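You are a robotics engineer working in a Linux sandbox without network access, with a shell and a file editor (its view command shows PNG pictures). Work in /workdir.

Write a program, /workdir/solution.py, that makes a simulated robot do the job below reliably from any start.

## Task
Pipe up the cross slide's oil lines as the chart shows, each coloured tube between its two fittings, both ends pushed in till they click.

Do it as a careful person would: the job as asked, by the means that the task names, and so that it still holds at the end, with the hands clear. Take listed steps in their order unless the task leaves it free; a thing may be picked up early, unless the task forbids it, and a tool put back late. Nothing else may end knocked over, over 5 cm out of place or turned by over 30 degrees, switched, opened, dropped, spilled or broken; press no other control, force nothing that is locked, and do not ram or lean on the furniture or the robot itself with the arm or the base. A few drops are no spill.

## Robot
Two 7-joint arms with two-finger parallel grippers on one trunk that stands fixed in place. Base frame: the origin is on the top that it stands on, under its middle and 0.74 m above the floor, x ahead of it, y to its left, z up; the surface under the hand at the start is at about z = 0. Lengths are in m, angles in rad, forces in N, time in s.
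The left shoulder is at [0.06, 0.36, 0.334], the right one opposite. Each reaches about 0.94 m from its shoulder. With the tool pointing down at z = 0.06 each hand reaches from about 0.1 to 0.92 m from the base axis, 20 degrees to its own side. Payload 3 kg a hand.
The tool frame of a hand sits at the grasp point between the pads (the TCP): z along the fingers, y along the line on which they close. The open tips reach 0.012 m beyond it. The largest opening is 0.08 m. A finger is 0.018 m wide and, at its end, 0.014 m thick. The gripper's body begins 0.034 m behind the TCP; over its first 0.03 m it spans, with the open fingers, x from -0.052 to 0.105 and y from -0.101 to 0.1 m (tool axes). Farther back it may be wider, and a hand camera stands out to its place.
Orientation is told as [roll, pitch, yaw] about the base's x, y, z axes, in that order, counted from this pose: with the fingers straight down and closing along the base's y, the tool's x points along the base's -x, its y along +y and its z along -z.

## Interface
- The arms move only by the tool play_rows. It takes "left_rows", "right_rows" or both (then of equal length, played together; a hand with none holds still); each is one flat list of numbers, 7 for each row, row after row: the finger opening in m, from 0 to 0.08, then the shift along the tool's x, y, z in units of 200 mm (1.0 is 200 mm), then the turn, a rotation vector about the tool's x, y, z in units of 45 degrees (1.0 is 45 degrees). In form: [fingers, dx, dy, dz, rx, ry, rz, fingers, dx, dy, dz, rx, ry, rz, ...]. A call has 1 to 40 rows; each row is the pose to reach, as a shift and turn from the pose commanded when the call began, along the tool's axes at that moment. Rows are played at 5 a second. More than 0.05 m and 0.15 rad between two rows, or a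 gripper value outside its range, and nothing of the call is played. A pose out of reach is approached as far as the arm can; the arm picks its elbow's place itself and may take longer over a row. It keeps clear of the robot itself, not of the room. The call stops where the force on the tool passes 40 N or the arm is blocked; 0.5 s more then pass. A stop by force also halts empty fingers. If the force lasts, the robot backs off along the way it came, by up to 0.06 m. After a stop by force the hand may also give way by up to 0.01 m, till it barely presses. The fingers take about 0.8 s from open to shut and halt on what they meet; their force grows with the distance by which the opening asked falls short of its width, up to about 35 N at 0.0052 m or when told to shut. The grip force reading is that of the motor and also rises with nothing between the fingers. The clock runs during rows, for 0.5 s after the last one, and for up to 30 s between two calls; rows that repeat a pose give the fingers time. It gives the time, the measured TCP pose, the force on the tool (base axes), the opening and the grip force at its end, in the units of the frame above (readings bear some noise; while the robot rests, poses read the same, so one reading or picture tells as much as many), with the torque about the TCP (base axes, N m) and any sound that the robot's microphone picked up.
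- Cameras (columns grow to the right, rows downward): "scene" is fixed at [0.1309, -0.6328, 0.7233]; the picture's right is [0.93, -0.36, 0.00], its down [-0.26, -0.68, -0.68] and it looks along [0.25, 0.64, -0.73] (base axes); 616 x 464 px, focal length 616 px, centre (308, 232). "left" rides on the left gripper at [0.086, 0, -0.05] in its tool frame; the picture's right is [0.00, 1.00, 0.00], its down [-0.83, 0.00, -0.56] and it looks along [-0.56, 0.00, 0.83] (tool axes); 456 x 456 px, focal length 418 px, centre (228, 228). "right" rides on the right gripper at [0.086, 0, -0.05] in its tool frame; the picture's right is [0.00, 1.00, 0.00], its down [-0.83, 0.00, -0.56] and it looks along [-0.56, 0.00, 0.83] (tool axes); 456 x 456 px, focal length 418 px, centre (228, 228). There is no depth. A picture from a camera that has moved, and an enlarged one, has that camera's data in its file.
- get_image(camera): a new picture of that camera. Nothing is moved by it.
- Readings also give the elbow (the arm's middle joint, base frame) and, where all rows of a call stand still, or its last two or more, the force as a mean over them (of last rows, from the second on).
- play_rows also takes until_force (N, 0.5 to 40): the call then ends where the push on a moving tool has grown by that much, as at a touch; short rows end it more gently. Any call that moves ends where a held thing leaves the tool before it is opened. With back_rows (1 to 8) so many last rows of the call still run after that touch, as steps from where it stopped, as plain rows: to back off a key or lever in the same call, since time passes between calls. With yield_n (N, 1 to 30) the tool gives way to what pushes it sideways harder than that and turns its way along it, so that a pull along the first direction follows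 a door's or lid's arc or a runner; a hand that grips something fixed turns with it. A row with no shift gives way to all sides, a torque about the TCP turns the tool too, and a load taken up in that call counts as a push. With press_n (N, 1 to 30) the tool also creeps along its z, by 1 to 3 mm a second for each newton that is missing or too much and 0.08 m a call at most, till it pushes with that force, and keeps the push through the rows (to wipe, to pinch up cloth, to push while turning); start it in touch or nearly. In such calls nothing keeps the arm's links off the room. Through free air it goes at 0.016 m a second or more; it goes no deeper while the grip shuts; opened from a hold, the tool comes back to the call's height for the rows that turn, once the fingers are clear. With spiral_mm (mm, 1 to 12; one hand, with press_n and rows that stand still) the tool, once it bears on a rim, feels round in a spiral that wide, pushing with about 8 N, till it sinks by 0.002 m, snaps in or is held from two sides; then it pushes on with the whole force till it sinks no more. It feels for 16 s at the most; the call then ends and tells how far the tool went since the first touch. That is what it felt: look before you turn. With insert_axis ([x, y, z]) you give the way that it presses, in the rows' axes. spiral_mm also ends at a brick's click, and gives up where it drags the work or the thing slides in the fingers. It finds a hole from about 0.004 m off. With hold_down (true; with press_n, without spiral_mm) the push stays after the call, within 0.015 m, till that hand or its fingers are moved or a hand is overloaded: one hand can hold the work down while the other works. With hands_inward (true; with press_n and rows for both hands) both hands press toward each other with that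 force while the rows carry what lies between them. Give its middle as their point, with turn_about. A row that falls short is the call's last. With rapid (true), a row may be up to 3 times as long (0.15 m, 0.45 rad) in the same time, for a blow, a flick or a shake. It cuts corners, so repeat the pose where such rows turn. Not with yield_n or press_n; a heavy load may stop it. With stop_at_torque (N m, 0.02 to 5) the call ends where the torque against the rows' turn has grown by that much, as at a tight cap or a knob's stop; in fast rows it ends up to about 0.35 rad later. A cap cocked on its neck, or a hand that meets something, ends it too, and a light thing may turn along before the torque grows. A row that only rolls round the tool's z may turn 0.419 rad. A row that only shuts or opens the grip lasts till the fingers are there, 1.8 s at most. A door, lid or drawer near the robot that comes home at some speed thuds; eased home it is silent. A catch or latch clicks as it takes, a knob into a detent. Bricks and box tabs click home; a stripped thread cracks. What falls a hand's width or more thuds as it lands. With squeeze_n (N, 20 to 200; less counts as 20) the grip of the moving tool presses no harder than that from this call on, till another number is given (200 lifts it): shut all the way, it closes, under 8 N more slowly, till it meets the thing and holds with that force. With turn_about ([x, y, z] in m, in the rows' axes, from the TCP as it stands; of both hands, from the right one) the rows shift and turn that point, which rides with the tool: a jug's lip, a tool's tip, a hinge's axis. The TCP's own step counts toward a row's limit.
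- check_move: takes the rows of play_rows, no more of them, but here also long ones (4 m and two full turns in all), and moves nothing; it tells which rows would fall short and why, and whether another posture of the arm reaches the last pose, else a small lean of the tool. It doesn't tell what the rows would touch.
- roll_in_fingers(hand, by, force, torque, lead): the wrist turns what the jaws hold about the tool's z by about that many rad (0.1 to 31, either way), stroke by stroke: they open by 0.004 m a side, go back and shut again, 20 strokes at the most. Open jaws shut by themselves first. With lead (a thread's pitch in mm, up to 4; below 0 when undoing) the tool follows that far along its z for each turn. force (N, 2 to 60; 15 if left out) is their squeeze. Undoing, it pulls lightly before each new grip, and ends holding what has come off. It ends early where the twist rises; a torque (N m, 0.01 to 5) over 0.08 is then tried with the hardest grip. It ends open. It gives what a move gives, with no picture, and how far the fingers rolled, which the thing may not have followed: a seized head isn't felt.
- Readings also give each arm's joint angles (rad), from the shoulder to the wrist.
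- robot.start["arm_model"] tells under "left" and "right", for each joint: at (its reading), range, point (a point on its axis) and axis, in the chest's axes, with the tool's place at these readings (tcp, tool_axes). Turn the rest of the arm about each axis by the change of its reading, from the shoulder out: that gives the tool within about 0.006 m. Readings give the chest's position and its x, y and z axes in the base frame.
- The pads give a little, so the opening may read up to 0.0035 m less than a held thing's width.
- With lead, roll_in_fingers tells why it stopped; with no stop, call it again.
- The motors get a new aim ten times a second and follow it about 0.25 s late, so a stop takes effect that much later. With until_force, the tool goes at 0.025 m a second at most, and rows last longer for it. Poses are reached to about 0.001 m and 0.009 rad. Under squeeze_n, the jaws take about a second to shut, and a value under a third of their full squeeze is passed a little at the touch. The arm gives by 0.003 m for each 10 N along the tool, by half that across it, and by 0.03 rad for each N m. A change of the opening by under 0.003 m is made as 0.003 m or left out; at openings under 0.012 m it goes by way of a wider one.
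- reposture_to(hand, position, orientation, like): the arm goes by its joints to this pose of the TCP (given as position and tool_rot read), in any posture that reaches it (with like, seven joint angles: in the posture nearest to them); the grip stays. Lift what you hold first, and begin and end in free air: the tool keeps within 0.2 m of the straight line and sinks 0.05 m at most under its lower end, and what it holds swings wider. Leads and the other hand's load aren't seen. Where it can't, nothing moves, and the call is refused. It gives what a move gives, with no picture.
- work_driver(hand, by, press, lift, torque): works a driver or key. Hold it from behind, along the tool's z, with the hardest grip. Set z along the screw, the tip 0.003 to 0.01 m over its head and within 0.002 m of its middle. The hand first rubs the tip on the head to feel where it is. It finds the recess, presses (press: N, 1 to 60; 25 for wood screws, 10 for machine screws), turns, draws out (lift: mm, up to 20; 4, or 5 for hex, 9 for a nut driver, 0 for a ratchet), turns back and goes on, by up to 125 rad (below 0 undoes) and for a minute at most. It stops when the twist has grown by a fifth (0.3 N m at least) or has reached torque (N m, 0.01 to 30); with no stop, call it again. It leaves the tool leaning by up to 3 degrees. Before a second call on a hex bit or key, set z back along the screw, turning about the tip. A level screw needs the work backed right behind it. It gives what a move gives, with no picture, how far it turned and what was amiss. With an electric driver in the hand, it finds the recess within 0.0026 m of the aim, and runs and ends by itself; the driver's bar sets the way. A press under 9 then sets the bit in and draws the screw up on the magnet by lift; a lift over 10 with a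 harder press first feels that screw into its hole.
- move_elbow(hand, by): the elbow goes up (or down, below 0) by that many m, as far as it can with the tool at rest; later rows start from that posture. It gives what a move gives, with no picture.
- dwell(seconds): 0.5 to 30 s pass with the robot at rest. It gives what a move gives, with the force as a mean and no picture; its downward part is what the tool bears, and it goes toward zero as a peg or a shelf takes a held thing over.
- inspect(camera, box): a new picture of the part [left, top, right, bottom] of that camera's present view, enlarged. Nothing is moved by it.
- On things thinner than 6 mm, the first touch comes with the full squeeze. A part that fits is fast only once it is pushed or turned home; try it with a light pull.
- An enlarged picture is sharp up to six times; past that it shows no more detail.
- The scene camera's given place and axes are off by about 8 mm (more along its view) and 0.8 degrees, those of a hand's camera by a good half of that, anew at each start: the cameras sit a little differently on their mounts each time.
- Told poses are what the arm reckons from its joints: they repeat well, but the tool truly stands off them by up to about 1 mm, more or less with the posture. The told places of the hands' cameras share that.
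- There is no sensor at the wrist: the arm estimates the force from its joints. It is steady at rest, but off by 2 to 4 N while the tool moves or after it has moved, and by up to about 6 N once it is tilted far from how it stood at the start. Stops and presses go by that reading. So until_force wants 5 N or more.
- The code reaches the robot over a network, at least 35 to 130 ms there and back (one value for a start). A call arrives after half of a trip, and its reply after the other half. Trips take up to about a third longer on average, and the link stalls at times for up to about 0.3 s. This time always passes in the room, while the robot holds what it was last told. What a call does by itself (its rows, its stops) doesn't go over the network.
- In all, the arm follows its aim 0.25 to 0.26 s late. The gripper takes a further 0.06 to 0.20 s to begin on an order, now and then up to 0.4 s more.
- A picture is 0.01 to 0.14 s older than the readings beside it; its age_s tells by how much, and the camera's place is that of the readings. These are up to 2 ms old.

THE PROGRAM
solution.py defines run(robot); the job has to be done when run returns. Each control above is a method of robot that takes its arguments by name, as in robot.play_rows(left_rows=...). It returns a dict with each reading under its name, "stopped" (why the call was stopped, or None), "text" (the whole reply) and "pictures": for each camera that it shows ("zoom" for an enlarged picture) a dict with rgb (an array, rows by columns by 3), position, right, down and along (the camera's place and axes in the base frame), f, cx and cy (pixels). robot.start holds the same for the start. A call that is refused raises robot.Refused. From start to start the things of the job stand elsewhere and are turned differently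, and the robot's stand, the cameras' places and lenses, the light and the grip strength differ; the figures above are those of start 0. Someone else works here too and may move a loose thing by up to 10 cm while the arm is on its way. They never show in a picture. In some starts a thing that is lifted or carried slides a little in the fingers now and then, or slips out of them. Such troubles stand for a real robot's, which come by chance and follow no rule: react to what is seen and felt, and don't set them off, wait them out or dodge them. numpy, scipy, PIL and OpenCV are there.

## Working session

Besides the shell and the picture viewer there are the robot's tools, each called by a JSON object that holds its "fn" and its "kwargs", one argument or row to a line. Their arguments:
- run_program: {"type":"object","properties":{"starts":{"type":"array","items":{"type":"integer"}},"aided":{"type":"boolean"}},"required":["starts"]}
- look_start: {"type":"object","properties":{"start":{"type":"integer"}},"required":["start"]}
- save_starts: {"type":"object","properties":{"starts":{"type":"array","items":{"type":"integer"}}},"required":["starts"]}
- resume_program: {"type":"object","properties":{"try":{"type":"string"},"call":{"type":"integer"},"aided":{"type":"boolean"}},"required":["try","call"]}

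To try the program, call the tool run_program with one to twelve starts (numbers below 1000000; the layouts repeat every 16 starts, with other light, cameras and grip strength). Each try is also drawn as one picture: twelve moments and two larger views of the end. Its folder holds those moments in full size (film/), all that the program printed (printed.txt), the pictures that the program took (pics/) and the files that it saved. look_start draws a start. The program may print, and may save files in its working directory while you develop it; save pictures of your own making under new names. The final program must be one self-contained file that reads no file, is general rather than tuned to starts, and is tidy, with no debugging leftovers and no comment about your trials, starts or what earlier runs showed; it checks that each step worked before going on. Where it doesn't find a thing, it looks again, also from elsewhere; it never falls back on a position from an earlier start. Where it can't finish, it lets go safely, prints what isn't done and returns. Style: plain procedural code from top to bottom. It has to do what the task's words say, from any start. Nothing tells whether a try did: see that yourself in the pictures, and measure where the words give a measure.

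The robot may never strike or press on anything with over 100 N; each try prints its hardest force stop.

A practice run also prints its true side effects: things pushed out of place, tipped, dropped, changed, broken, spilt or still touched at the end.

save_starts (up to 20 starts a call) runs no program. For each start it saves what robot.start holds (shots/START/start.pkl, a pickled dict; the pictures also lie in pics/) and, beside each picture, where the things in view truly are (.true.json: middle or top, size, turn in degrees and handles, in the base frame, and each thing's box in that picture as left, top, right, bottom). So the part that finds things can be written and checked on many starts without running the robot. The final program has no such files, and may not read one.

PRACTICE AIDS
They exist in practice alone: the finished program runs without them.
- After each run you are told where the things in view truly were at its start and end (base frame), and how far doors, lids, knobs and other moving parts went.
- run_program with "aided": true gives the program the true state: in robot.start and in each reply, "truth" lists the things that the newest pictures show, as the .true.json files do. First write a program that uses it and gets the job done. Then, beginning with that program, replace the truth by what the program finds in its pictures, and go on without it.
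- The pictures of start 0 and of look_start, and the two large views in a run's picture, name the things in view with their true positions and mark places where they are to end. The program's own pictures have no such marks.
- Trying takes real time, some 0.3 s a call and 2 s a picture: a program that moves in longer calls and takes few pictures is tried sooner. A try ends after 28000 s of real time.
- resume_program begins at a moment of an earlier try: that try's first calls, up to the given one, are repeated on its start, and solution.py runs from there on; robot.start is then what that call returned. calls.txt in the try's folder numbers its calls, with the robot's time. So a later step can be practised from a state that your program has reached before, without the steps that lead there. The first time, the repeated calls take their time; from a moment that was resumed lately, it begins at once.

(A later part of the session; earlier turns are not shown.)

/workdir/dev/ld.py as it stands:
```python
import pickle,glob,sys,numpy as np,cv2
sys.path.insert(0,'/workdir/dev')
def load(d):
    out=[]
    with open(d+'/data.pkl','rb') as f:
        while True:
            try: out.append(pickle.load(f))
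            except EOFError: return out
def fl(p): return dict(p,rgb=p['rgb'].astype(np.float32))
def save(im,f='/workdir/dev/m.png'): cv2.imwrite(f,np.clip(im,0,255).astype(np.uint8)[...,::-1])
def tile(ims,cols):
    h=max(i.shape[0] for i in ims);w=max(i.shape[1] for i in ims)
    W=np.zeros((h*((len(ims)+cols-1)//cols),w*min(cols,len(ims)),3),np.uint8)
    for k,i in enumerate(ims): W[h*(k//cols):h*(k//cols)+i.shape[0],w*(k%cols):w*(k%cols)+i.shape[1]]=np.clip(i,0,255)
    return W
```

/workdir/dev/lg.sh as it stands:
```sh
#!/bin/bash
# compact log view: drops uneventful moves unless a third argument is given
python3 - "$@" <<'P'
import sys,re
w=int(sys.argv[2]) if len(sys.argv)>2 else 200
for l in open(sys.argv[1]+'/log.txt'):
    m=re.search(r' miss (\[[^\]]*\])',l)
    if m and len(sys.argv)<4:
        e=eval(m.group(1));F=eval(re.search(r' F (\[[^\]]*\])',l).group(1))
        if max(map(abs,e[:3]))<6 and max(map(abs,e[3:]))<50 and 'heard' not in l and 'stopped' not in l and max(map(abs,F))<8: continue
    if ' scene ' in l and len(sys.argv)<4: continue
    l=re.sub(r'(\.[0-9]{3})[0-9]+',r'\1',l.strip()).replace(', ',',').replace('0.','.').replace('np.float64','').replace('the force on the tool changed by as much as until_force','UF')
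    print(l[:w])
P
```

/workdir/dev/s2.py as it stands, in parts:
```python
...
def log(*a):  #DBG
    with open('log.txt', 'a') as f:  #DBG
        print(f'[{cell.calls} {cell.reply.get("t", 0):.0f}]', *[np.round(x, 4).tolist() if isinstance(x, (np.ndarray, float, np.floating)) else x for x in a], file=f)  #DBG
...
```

```bash
cd /workdir/dev; for s in 64 72; do awk '/===== orange 4/{p=1} /===== orange STOP/{p=0} p' ../runs/031_start$s/log.txt > /tmp/x/log.txt; bash lg.sh /tmp/x 220 | head -70; echo; done
```

```text
[276 619] ===== orange 4
[279 625] see orange plug_score [([.198,.37],-12,.61),([.187,.321],-12,.59)]
[279 625] grasp left [-.036,.7,-.35,.023,3.195] [.233,.362,.015,-.559,.7] hind .0 room .005 reach .037
[281 628] study [] []
[281 628] ===== orange 4
[283 631] see orange plug_score [([.197,.37],-12,.58),([.187,.322],-12,.57)]
[283 631] grasp right [-.055,.35,.0,.019,3.175] [.240,.310,.014,-.209,.35] hind .0 room .006 reach .009
[286 639] study [] []
[286 639] ===== orange 4
[289 647] see orange plug_score [([.199,.37],-12,.59),([.187,.321],-12,.58)]
[289 647] grasp right [-.055,.35,.0,.019,3.175] [.252,.358,.014,-.209,.35] hind .0 room .010 reach .013
[292 656] study [] []
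[292 656] ===== orange 4
[295 665] see orange plug_score [([.198,.37],-12,.6),([.187,.322],-12,.57)]
[295 665] grasp left [-.036,.7,.7,.03,3.44] [.222,.314,.015,.490,.7] hind .546 room .018 reach .023
[297 668] study [] []
[297 668] ===== orange 4
[299 670] see orange plug_score [([.197,.371],-12,.58),([.185,.322],-12,.58)]
[299 670] grasp left [-.036,.7,.35,.023,3.195] [.231,.363,.015,.140,.7] hind .0 room .021 reach .047
[301 674] study [] []
[301 674] ===== orange 4
[303 676] see orange plug_score [([.196,.371],-12,.59),([.185,.322],-12,.56)]
[303 676] grasp left [-.055,.7,.7,.032,3.84] [.238,.310,.015,.490,.7] hind .0 room .012 reach .038
[305 680] study [] []
[305 680] ===== orange 4
[307 682] see orange plug_score [([.185,.323],-12,.57),([.197,.371],-12,.56)]
[307 682] grasp right [-.055,.35,.35,.025,3.42] [.250,.359,.014,.140,.35] hind .0 room .008 reach .002
[310 691] study [] []
[310 691] ===== orange 4
[313 700] see orange plug_score [([.198,.37],-12,.61),([.186,.321],-12,.58)]
[313 700] grasp right [-.055,.35,.35,.025,3.42] [.240,.309,.014,.140,.35] hind .0 room .009 reach .004
[316 708] study [] []
[316 708] ===== orange 4
[319 717] see orange plug_score [([.197,.37],-12,.6),([.186,.321],-12,.59)]
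[319 717] see orange tube_score [([.255,.306],168,1.0),([.239,.361],168,1.0),([.272,.355],168,1.0),([.306,.291],168,.99)]
[321 720] see orange plug_score [([.187,.321],-12,.55),([.198,.37],-12,.53)]
[321 720] see orange tube_score [([.25,.307],168,1.0),([.246,.36],168,.99),([.273,.355],168,.99),([.306,.291],168,.99)]
[323 724] see orange plug_score [([.197,.37],-12,.53),([.187,.322],-12,.49)]
[323 724] see orange tube_score [([.257,.308],168,1.0),([.224,.314],168,.99),([.274,.357],168,.99),([.308,.293],168,.99)]
[325 729] see orange plug_score []
[325 729] see orange tube_score [([.265,-.232],0,.46),([.149,-.175],60,.42),([.173,-.132],48,.39)]
[328 737] see orange plug_score []
[328 737] see orange tube_score [([.267,-.23],0,.47),([.149,-.174],48,.41),([.17,-.131],72,.38)]
[328 737] grasp right [.0,.0,.0,.02,1.4] [.332,.287,.011,.0,.0] hind .0 room .009 reach .031
[334 753] right fingers .0 .002 19.5 [-1.4,-1.8,4.0]
[335 754] right fingers .0 .002 29.8 [-1.3,-1.2,3.9]
[336 756] spot [.192,.045] 94 [.104,.092,.048,.03,.28,.6,.048]
[340 766] right fingers .026 .025 .0 [-.1,-.7,1.2]
[343 770] ===== orange 4
[345 774] see orange plug_score [([.252,-.054],-180,.52),([.192,.219],-96,.45)]
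[345 774] grasp left [-.036,.0,.35,.023,2.845] [.216,-.054,.011,-2.791,.0] hind .0 room .012 reach .093
[348 784] study [('orange',[.254,-.052],-172,.7)] []
[354 798] left fingers .0 .003 18.5 [1.2,-1.3,1.2]
[355 799] left fingers .0 .002 3.1 [1.3,-1.2,.9]
[356 802] spot [.348,-.252] 116 [.035,.031,.006,.03,.22,.0,.007]
[360 812] left fingers .026 .025 .2 [.5,-.4,.4]
[363 816] ===== orange 4
[366 827] left repostured [-.19,-.13,-.24,2.06,-.27,1.75,-.39] [.399,.579,.380,-.000,.595,.002] None
[368 829] see orange plug_score [([.348,-.249],144,.56)]
[368 829] grasp left [.012,.0,.0,.026,.0] [.357,-.256,.013,-3.769,.0] hind .199 room .06 reach .065
[371 838] study [('orange',[.347,-.248],144,.81)] []
[377 853] left fingers .0 .011 18.1 [-.8,-.5,3.2]
[378 854] left fingers .0 .011 17.4 [-.8,-.6,3.3]
[385 873] right fingers .0 .012 3.0 [-.8,.4,4.9]
[386 875] left fingers .026 .026 .0 [-.1,1.4,-.3]
[388 882] spot [.346,-.197] 108 [.051,.115,.006,.07,.25,.0,.017]
[396 896] right to [.268,.040,.062,1.0,.0] miss [1,0,2,4,2,5] q [.53,.34,.48,2.52,-.45,.35,.41] F [.0,-.8,1.4] w .012 stopped in row 6 (right hand): the force on the tool changed by as much as was asked; the
[397 906] PRESS 4 -1.7 ['the right : [.001,.001,-.004]'] [2.4,.8,3.5] .012
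[402 914] right to [.268,.040,.062,1.0,.0] miss [0,0,3,-2,2,0] q [.55,.34,.47,2.52,-.45,.35,.42] F [-.5,-2.5,1.2] w .011 stopped in row 6 (right hand): the force on the tool changed by as much as was asked; the
[403 918] PRESS 4 -1.3 ['the right : [.000,.000,-.007]','heard: snap'] [.3,-.4,-.8] .011

[234 478] ===== orange 4
[236 485] right repostured [-.18,-.12,-.25,2.06,-.26,1.76,-.4] [.400,-.580,.379,.002,.599,.002] None
[238 488] see orange plug_score [([.18,.374],0,.56),([.182,.324],0,.56)]
[238 488] grasp left [-.036,.7,.0,.017,2.95] [.215,.373,.015,.0,.7] hind .0 room .009 reach .033
[240 490] study [] []
[240 490] ===== orange 4
[242 492] see orange plug_score [([.18,.374],0,.57),([.183,.324],0,.54)]
[242 492] grasp left [-.036,.7,.0,.017,2.95] [.218,.324,.015,-.0,.7] hind .0 room .014 reach .037
[244 495] study [] []
[244 495] ===== orange 4
[246 498] see orange plug_score [([.18,.374],0,.56),([.182,.324],0,.56)]
[246 498] grasp right [-.055,.7,.0,.019,3.35] [.237,.324,.015,.0,.7] hind .0 room .028 reach .018
[249 506] study [] []
[249 506] ===== orange 4
[252 514] see orange plug_score [([.18,.374],0,.59),([.183,.324],0,.57)]
[252 514] grasp right [-.055,.7,-.35,.025,3.595] [.235,.373,.015,-.35,.7] hind .078 room .028 reach .017
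[255 523] study [] []
[255 523] ===== orange 4
[258 531] see orange plug_score [([.18,.373],0,.55),([.184,.324],0,.5)]
[258 531] grasp right [-.036,.7,.0,.017,2.95] [.219,.324,.015,.0,.7] hind .0 room .015 reach .025
[261 539] study [] []
[261 539] ===== orange 4
[264 547] see orange plug_score [([.18,.373],0,.57),([.183,.323],0,.52)]
[264 547] grasp left [-.036,.7,-.35,.023,3.195] [.216,.373,.015,-.35,.7] hind .0 room .009 reach .027
[266 550] study [] []
[266 550] ===== orange 4
[268 552] see orange plug_score [([.179,.374],0,.55),([.183,.324],0,.55)]
[268 552] grasp left [-.055,.7,.0,.019,3.35] [.238,.324,.015,.0,.7] hind .0 room .027 reach .056
[270 555] study [] []
[270 555] ===== orange 4
[272 557] see orange plug_score [([.179,.374],0,.56),([.181,.324],0,.52)]
[272 557] grasp right [-.036,.7,-.35,.023,3.195] [.214,.373,.015,-.35,.7] hind .0 room .008 reach .015
[275 567] study [] []
[275 567] ===== orange 4
[278 575] see orange plug_score [([.18,.374],0,.57),([.182,.324],0,.54)]
[278 575] see orange tube_score [([.315,.384],12,1.0),([.325,.33],12,.99),([.265,.329],0,.99),([.3,.327],0,.98)]
[280 578] see orange plug_score [([.182,.324],0,.52),([.179,.374],0,.52)]
[280 578] see orange tube_score [([.313,.384],12,1.0),([.323,.331],12,.99),([.3,.328],0,.99),([.268,.329],0,.98)]
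[282 582] see orange plug_score [([.183,.324],0,.54),([.181,.374],0,.52)]
[282 582] see orange tube_score [([.314,.382],12,.99),([.324,.328],12,.99),([.301,.326],0,.98),([.267,.327],0,.97)]
[284 586] see orange plug_score []
[284 586] see orange tube_score []
[287 594] see orange plug_score []
[287 594] see orange tube_score []
[287 594] grasp right [.0,.0,.0,.02,1.4] [.324,.329,.011,.209,.0] hind .0 room .038 reach .016
[293 609] right fingers .0 .003 17.2 [-.4,.3,1.5]
[294 610] right fingers .0 .002 27.0 [-.3,.2,1.1]
[295 612] spot [.184,.087] 26 [.05,.05,.06,.03,.28,-.6,.0]
[299 622] right fingers .026 .025 .1 [.8,.9,.3]
[302 625] ===== orange 4
[304 628] see orange plug_score [([.067,.014],36,.53),([.206,.249],-96,.51)]
[304 628] grasp left [-.002,.7,.0,.026,1.75] [.205,.247,.016,-1.675,.7] hind .0 room .012 reach .019
[307 636] study [('orange',[.204,.248],-94,.67)] []
[312 648] left fingers .0 .012 17.6 [-.9,3.8,.1]
[313 649] left fingers .0 .012 17.9 [-.9,3.7,.1]
[314 651] spot [.434,.351] -156 [.072,.074,.032,.03,.25,.0,.0]
[318 661] left fingers .026 .025 .0 [.7,1.7,-1.4]
[321 664] ===== orange 4
[324 670] see orange plug_score [([.418,.357],-120,.56),([.215,.175],36,.54)]
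[324 670] grasp left [.012,.0,.0,.026,.0] [.424,.368,.013,-2.094,.0] hind .281 room .037 reach .085
[326 673] study [('orange',[.418,.357],-120,.7)] []
[330 684] left to [.424,.367,.013,-2.094,.0] miss [0,0,3,-4,-2,-7] q [.09,.34,-.04,2.76,.28,.04,-2.32] F [-1.0,.7,.9] w .026 stopped in row 8 (left hand): the force on the tool changed by as much as was asked; the c
[331 686] left fingers .0 .012 15.7 [.3,1.4,1.7]
[332 687] left fingers .0 .012 27.4 [.3,.9,2.7]
[338 703] right fingers .0 .011 27.0 [-.2,-.4,1.6]
[339 704] left fingers .026 .026 .0 [1.1,-.5,-1.6]
[341 710] spot [.396,-.247] 108 [.077,.142,.046,.07,.25,.0,.017]
[350 728] PRESS 4 -3.1 ['the right : [.000,.000,-.007]','heard: snap'] [1.0,.9,-.9] .011
[351 729] right fingers .026 .026 .1 [.3,1.0,1.0]
[353 732] right fingers .07 .070 .0 [.9,.7,2.0]
```

```bash
cd /workdir/dev; python - <<'P'
from ld import *
ims=[]
for r,cs in (('031_start64',(279,281,286,297)),('031_start72',(238,240,249,266))):
    L=load('../runs/'+r)
    ims+=[e['pic']['rgb'] for e in L if e['call'] in cs and 'pic' in e]
save(tile(ims,4))
P
```

```text
(no output)
```

View /workdir/dev/m.png

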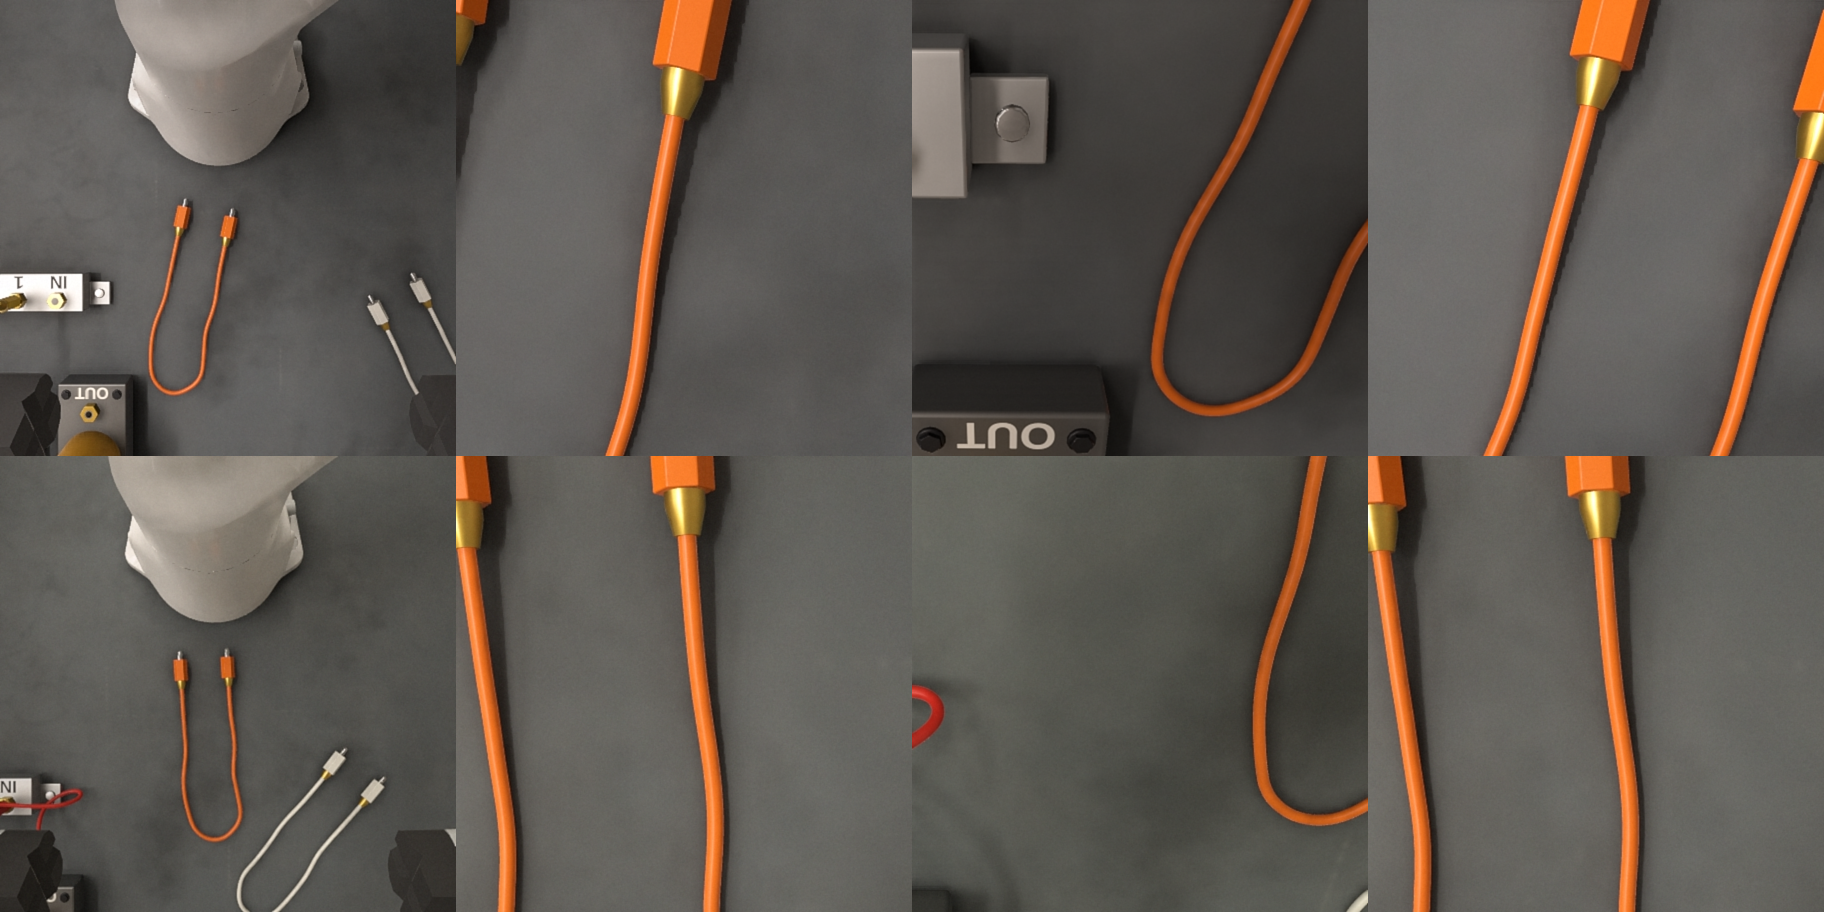

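```bash
cd /workdir/dev; cat att.py | head -60; python - <<'P'
import glob,re,collections
W=[]
for f in sorted(glob.glob('../runs/028*/log.txt')+glob.glob('../runs/03[01]*/log.txt')):
    L=open(f).read().split('\n')
    for i,l in enumerate(L):
        if ' fingers 0.04 ' in l and 'PRESS' not in ''.join(L[i-4:i]): print(f[8:19],L[i-1][:100])
P
```

```text
import sys,re,glob
def short(l): return re.sub(r'(\.[0-9]{3})[0-9]+',r'\1',l.strip()).replace(', ',',').replace('0.','.')
for d in sys.argv[1:]:
    L=open(d+'/log.txt').read().split('\n'); A=[]
    for l in L:
        if '=====' in l: A.append([l])
        elif A: A[-1].append(l)
    print('##',d[-12:])
    for a in A:
        t=' '.join(a)
        ev=[]
        for l in a[1:]:
            if '] grasp ' in l:
                m=re.search(r'grasp (\w+) (\[[^\]]*\]) (\[[^\]]*\])',l); g=eval(m[2]);p=eval(m[3])
                ev.append(f"{m[1][0]}:{'GIVE' if g[0]>0 else 'tube' if g[0]==0 else 'shift' if g[0]>-0.02 else 'neck'}({g[1]:.2f},{g[2]:.1f})@{p[0]:.3f},{p[1]:.3f},y{p[3]:.1f}")
            elif '] study []' in l: ev.append('nostudy')
            elif 'UNREACH' in l: ev.append('UNREACH'+('-body' if 'body' in l else ''))
            elif ' fingers 0.0 ' in l: ev.append('w'+l.split()[5][2:5])
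            elif ' PRESS ' in l: ev.append('SNAP' if 'snap' in l else 'nosnap')
            elif '] spot ' in l: ev.append('spot'+short(re.search(r'spot (\[[^\]]*\])',l)[1]))
            elif ' CHECK ' in l: ev.append('check')
            elif ' miss ' in l:
                e=eval(re.search(r' miss (\[[^\]]*\])',l)[1]); p=eval(re.search(r' to (\[[^\]]*\])',l)[1])
                if 'passed its' in l: ev.append('LIMIT40')
                elif 'blocked' in l: ev.append('BLOCKED')
                elif 'as much as' in l:
                    if p[2]<0.03 and e[2]>3: ev.append(f'high{e[2]}')
                elif max(map(abs,e[:3]))>10 or max(map(abs,e[3:]))>100: ev.append('short'+str(e).replace(' ',''))
            if 'heard: pop' in l: ev.append('POP')
            if 'heard: thud' in l: ev.append('THUD')
        s=' '.join(ev)
        if re.fullmatch(r'\w:GIVE\S* w01\d w01\d (spot\S* )?SNAP( check)?',s): continue
        print(a[0].replace('===== ',''),s)
028_start32 [329 720] right fingers 0.0 0.0176 41.5 [-1.7, 5.7, 3.7]
028_start32 [536 1147] left fingers 0.0 0.0 30.5 [17.3, 3.0, 5.9]
028_start35 [196 402] right fingers 0.0 0.007 38.5 [14.8, 0.5, 5.7]
028_start41 [454 1007] left fingers 0.0 0.0 33.5 [17.7, -4.9, 4.6]
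030_start57 [291 618] left fingers 0.0 0.0 20.8 [15.8, -2.6, 3.8]
030_start57 [659 1361] left fingers 0.0 0.0096 27.9 [8.6, 0.7, 5.2]
030_start62 [300 640] left fingers 0.0 0.0179 44.1 [1.9, -6.4, 5.1]
030_start62 [325 703] left fingers 0.0 0.0179 44.4 [2.4, -2.9, 5.3]
030_start63 [460 955] right fingers 0.0 0.0199 29.1 [-1.0, 1.8, 2.6]
030_start63 [491 1038] right fingers 0.0 0.0161 29.2 [0.0, -3.4, -0.5]
031_start64 [461 1043] right fingers 0.0 0.0178 30.3 [-0.6, 6.5, 8.0]
031_start64 [511 1163] right fingers 0.0 0.0181 29.7 [-0.4, 4.1, 6.5]
031_start71 [151 345] left fingers 0.0 0.0179 42.9 [-0.4, -0.5, 4.3]
031_start77 [212 483] left fingers 0.0 0.0179 27.1 [-0.5, -6.2, 5.6]
031_start77 [238 548] left fingers 0.0 0.0179 26.6 [0.4, -2.8, 6.1]
```

```bash
cd /workdir/dev; python - <<'P'
import glob,re,collections
R=collections.defaultdict(list)
for f in sorted(glob.glob('../runs/028*/log.txt')+glob.glob('../runs/03[01]*/log.txt')):
    L=open(f).read().split('\n')
    for i,l in enumerate(L):
        if '=====' in l: fit=l.split()[-1]
        if '] grasp ' in l: g=eval(re.search(r'grasp \w+ (\[[^\]]*\])',l)[1]); gl=i
        if ' fingers 0.0 ' in l and i and ' w 0.0' in L[i-1]:
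            w=float(re.search(r' w (\S+)',L[i-1])[1])
            if 0.038<w<0.042 and float(re.search(r' to \[[^,]*, [^,]*, ([^,]*)',L[i-1])[1])>0.15:
                p=l.split(); F=eval(l[l.rindex('['):])
                pick=[x for x in L[gl:i] if ' fingers 0.0 ' in x][-1].split()[5]
                R[(fit=='OUT',g[1]>0,p[2])].append((float(p[5]),f[8:19],p[0][1:],fit,pick,F))
for k,v in sorted(R.items()):
    print(k,len(v),sorted(collections.Counter(round(x[0]*1000) for x in v).items()))
    for x in v:
        if not 0.0105<x[0]<0.0139: print('   ',x)
P
```

```text
(False, False, 'left') 143 [(0, 3), (10, 1), (11, 59), (12, 28), (13, 52)]
    (0.0, '028_start32', '536', 'GIB', '0.0112', [17.3, 3.0, 5.9])
    (0.0, '028_start41', '454', 'IN', '0.011', [17.7, -4.9, 4.6])
    (0.0, '030_start57', '291', 'WAY', '0.0112', [15.8, -2.6, 3.8])
    (0.0096, '030_start57', '659', 'GIB', '0.0112', [8.6, 0.7, 5.2])
(False, False, 'right') 213 [(11, 128), (12, 43), (13, 42)]
(False, True, 'left') 24 [(11, 18), (12, 1), (13, 5)]
(False, True, 'right') 31 [(7, 1), (11, 24), (12, 1), (13, 5)]
    (0.007, '028_start35', '196', 'IN', '0.0124', [14.8, 0.5, 5.7])
(True, False, 'left') 22 [(11, 8), (12, 7), (13, 2), (18, 5)]
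    (0.0179, '030_start62', '300', 'OUT', '0.0122', [1.9, -6.4, 5.1])
    (0.0179, '030_start62', '325', 'OUT', '0.0123', [2.4, -2.9, 5.3])
    (0.0179, '031_start71', '151', 'OUT', '0.0123', [-0.4, -0.5, 4.3])
    (0.0179, '031_start77', '212', 'OUT', '0.0125', [-0.5, -6.2, 5.6])
    (0.0179, '031_start77', '238', 'OUT', '0.012', [0.4, -2.8, 6.1])
(True, False, 'right') 22 [(11, 11), (12, 2), (13, 2), (15, 1), (16, 2), (18, 3), (20, 1)]
    (0.0176, '028_start32', '329', 'OUT', '0.0122', [-1.7, 5.7, 3.7])
    (0.0148, '030_start63', '374', 'OUT', '0.0123', [-0.1, -3.6, -1.7])
    (0.0156, '030_start63', '408', 'OUT', '0.0123', [0.8, 0.8, 2.2])
    (0.0199, '030_start63', '460', 'OUT', '0.0123', [-1.0, 1.8, 2.6])
    (0.0161, '030_start63', '491', 'OUT', '0.0125', [0.0, -3.4, -0.5])
    (0.0178, '031_start64', '461', 'OUT', '0.0124', [-0.6, 6.5, 8.0])
    (0.0181, '031_start64', '511', 'OUT', '0.0113', [-0.4, 4.1, 6.5])
(True, True, 'left') 7 [(11, 3), (12, 3), (13, 1)]
(True, True, 'right') 1 [(11, 1)]
```

```bash
cd /workdir/dev; python - <<'P'
from ld import *
ims=[]
for r,c in (('028_start32',536),('028_start41',454),('030_start57',291),('030_start57',659),('028_start35',196),('030_start62',300),('031_start77',212),('031_start64',461)):
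    L=load('../runs/'+r)
    ims+=[e['pic']['rgb'] for e in L if c-2<=e['call']<=c and e['tag']=='fromQ']
    T=open('../runs/'+r+'/log.txt').read().split('\n')
    if len(ims)<6:
      for l in T:
        if l and c-4<=int(l[1:].split()[0])<=c+3: print(r[4:],l[:230])
save(tile(ims,4))
P
```

```text
start32 [532 1140] right to [0.3775, 0.1121, 0.2181, 1.5708, -0.8203] miss [0, 0, 1, 2, 0, -1] q [-0.44, 0.65, 1.32, 2.52, -0.05, -0.13, -0.89] F [-2.8, 0.3, -0.7] w 0.0112  
start32 [533 1143] left to [0.4276, 0.1819, 0.2667, 0.0, 0.0] miss [0, 0, 0, 0, 5, 2] q [0.38, -0.34, -0.2, 2.72, 1.09, 0.92, -0.58] F [2.7, -0.9, 2.7] w 0.04  
start32 [534 1146] left to [0.3776, 0.1359, 0.2281, 0.0, 0.0] miss [4, 1, 1, 12, -6, -4] q [0.49, -0.35, -0.1, 2.83, 1.34, 0.78, -0.68] F [13.8, -0.1, 3.0] w 0.0401  
start32 [536 1147] left fingers 0.0 0.0 30.5 [17.3, 3.0, 5.9]
start32 [537 1149] left fingers 0.04 0.04 0.1 [2.8, 0.4, 1.8]
start32 [538 1152] left to [0.4276, 0.2125, 0.2924, 0.0, 0.0] miss [-1, 1, 0, -1, -5, -5] q [0.34, -0.42, -0.26, 2.72, 0.97, 1.0, -0.53] F [1.5, -1.9, 1.7] w 0.04  
start32 [539 1155] left to [0.4, 0.58, 0.38, 0.0, 0.5985] miss [1, 0, 1, -2, -1, -2] q [-0.03, -0.13, -0.39, 2.05, -0.28, 1.76, -0.38] F [2.3, -3.0, 2.1] w 0.0799  
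start32 [539 1155] spot [0.2157, -0.0944] 110 [0.032, 0.025, 0.05, 0.03, 0.22, 0.6, 0.0]
start41 [450 1000] right to [0.4268, 0.1778, 0.2238, 1.5708, -0.8203] miss [1, 0, 0, 0, 0, 5] q [-1.29, -0.52, 2.13, 2.08, 1.74, 0.78, -1.91] F [0.1, -0.3, -0.2] w 0.011  
start41 [451 1003] left to [0.4774, 0.248, 0.2727, 0.0, 0.0] miss [0, 0, -1, 2, 3, 2] q [-0.23, -0.2, 0.2, 2.55, 1.04, 1.15, -0.68] F [-0.6, -1.6, 2.2] w 0.0396  
start41 [452 1005] left to [0.4274, 0.2021, 0.2341, 0.0, 0.0] miss [5, 2, 1, 19, 0, 6] q [-0.2, -0.26, 0.3, 2.71, 1.22, 1.03, -0.74] F [19.8, 0.3, -2.3] w 0.0392  
start41 [454 1007] left fingers 0.0 0.0 33.5 [17.7, -4.9, 4.6]
start41 [455 1010] left fingers 0.04 0.04 0.0 [1.4, -2.3, 2.0]
start41 [456 1012] left to [0.4774, 0.2787, 0.2984, 0.0, 0.0] miss [-6, 0, -6, 3, 25, 2] q [-0.3, -0.24, 0.17, 2.53, 0.96, 1.26, -0.66] F [1.2, -3.1, 0.0] w 0.04  
start41 [457 1015] left to [0.4, 0.58, 0.38, 0.0, 0.5985] miss [-1, -1, 0, 5, 1, 0] q [-0.5, -0.12, 0.06, 2.06, -0.24, 1.75, -0.42] F [1.0, -1.4, 1.6] w 0.08  
start41 [457 1015] spot [0.1707, 0.11] 54 [0.03, 0.03, 0.038, 0.03, 0.22, 0.6, 0.0]
start57 [287 610] right to [0.374, 0.1042, 0.2184, 1.5708, -0.8203] miss [1, 1, 0, -1, 5, 3] q [-0.46, 0.71, 1.18, 2.43, -1.05, -0.07, -0.04] F [0.5, -1.2, 0.8] w 0.0112  
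start57 [288 614] left to [0.4242, 0.1733, 0.2667, 0.0, 0.0] miss [1, 0, 0, -3, -3, 2] q [0.6, -0.37, -0.39, 2.73, 1.05, 0.84, -0.55] F [-1.6, -0.4, 0.1] w 0.0396  
start57 [289 616] left to [0.3742, 0.1273, 0.2281, 0.0, 0.0] miss [6, 2, 1, 13, -6, 2] q [0.71, -0.35, -0.29, 2.83, 1.32, 0.69, -0.66] F [16.3, 1.5, -1.4] w 0.0393  
start57 [291 618] left fingers 0.0 0.0 20.8 [15.8, -2.6, 3.8]
start57 [292 621] left fingers 0.04 0.0403 0.0 [-0.7, 0.3, 1.2]
start57 [293 623] left to [0.4242, 0.2039, 0.2924, 0.0, 0.0] miss [-7, -2, -7, -5, 37, 2] q [0.52, -0.44, -0.4, 2.73, 0.91, 0.96, -0.48] F [-2.7, -0.3, 0.4] w 0.0399  
start57 [294 626] left to [0.4, 0.58, 0.38, 0.0, 0.5985] miss [0, 0, 1, 1, -1, 2] q [0.11, -0.14, -0.52, 2.06, -0.29, 1.77, -0.36] F [-0.6, -0.5, 0.7] w 0.0799  
start57 [294 626] spot [0.3657, 0.3082] -116 [0.038, 0.032, 0.053, 0.03, 0.22, 0.0, 0.006]
start57 [655 1354] right to [0.3698, 0.064, 0.2179, 1.5708, -0.8203] miss [-2, -1, 1, 5, -5, -2] q [-0.67, 0.67, 1.48, 2.66, 0.04, -0.13, -1.03] F [0.4, -0.4, 2.5] w 0.0112  
start57 [656 1357] left to [0.42, 0.1333, 0.2667, 0.0, 0.0] miss [-1, 0, -1, -3, 2, 2] q [0.68, -0.34, -0.33, 2.72, 1.15, 0.78, -0.53] F [-2.6, -0.2, 1.8] w 0.0399  
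start57 [657 1360] left to [0.37, 0.0873, 0.2281, 0.0, 0.0] miss [3, 1, 1, 17, 8, 2] q [0.79, -0.3, -0.23, 2.79, 1.43, 0.65, -0.65] F [8.2, -0.3, -0.3] w 0.0403  
start57 [659 1361] left fingers 0.0 0.0096 27.9 [8.6, 0.7, 5.2]
start57 [660 1363] left fingers 0.04 0.0396 0.1 [-0.9, -0.1, 1.2]
start57 [661 1366] left to [0.42, 0.1639, 0.2924, 0.0, 0.0] miss [-2, 0, 0, 1, -8, 2] q [0.62, -0.45, -0.37, 2.74, 1.0, 0.83, -0.44] F [-2.1, -0.2, -0.1] w 0.0396  
start57 [662 1369] left to [0.4, 0.58, 0.38, 0.0, 0.5985] miss [2, 1, 0, -4, -1, -7] q [0.13, -0.13, -0.55, 2.05, -0.29, 1.77, -0.37] F [-2.7, -1.0, 0.3] w 0.0795  
start57 [662 1369] spot [0.3464, 0.3082] -108 [0.02, 0.02, 0.057, 0.03, 0.25, 0.0, 0.008]
start35 [192 393] left to [0.4769, 0.193, 0.2248, -1.5708, -0.8203] miss [2, 2, 0, 10, -4, 1] q [0.55, -0.11, -0.4, 2.58, 1.11, 0.89, -2.25] F [1.3, 1.3, 1.3] w 0.0124  
start35 [193 398] right to [0.5272, 0.1224, 0.2727, 0.0, 0.0] miss [1, 0, 1, -2, 5, 0] q [0.4, 0.3, 0.35, 2.0, 1.21, 0.56, -0.26] F [-2.8, -0.1, -0.9] w 0.04  
start35 [194 400] right to [0.4772, 0.1684, 0.2341, 0.0, 0.0] miss [6, -2, 0, -19, -3, -4] q [0.46, 0.38, 0.44, 2.01, 1.35, 0.39, -0.35] F [13.8, 2.8, -1.9] w 0.0401  
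start35 [196 402] right fingers 0.0 0.007 38.5 [14.8, 0.5, 5.7]
start35 [197 405] right fingers 0.04 0.04 0.1 [-0.8, 0.7, -0.9]
start35 [198 407] right to [0.5272, 0.0918, 0.2984, 0.0, 0.0] miss [-10, 4, -7, 11, 25, -2] q [0.35, 0.21, 0.36, 2.07, 1.19, 0.64, -0.26] F [-2.2, 0.2, -2.0] w 0.04  
start35 [199 412] right to [0.4, -0.58, 0.38, 0.0, 0.5985] miss [0, 0, 0, 1, -1, 3] q [-0.22, -0.12, -0.21, 2.06, -0.26, 1.76, -0.4] F [-2.1, 1.0, 1.9] w 0.0799  
start35 [199 412] spot [0.1923, 0.0997] 20 [0.041, 0.014, 0.046, 0.03, 0.25, 0.0, 0.0]
```

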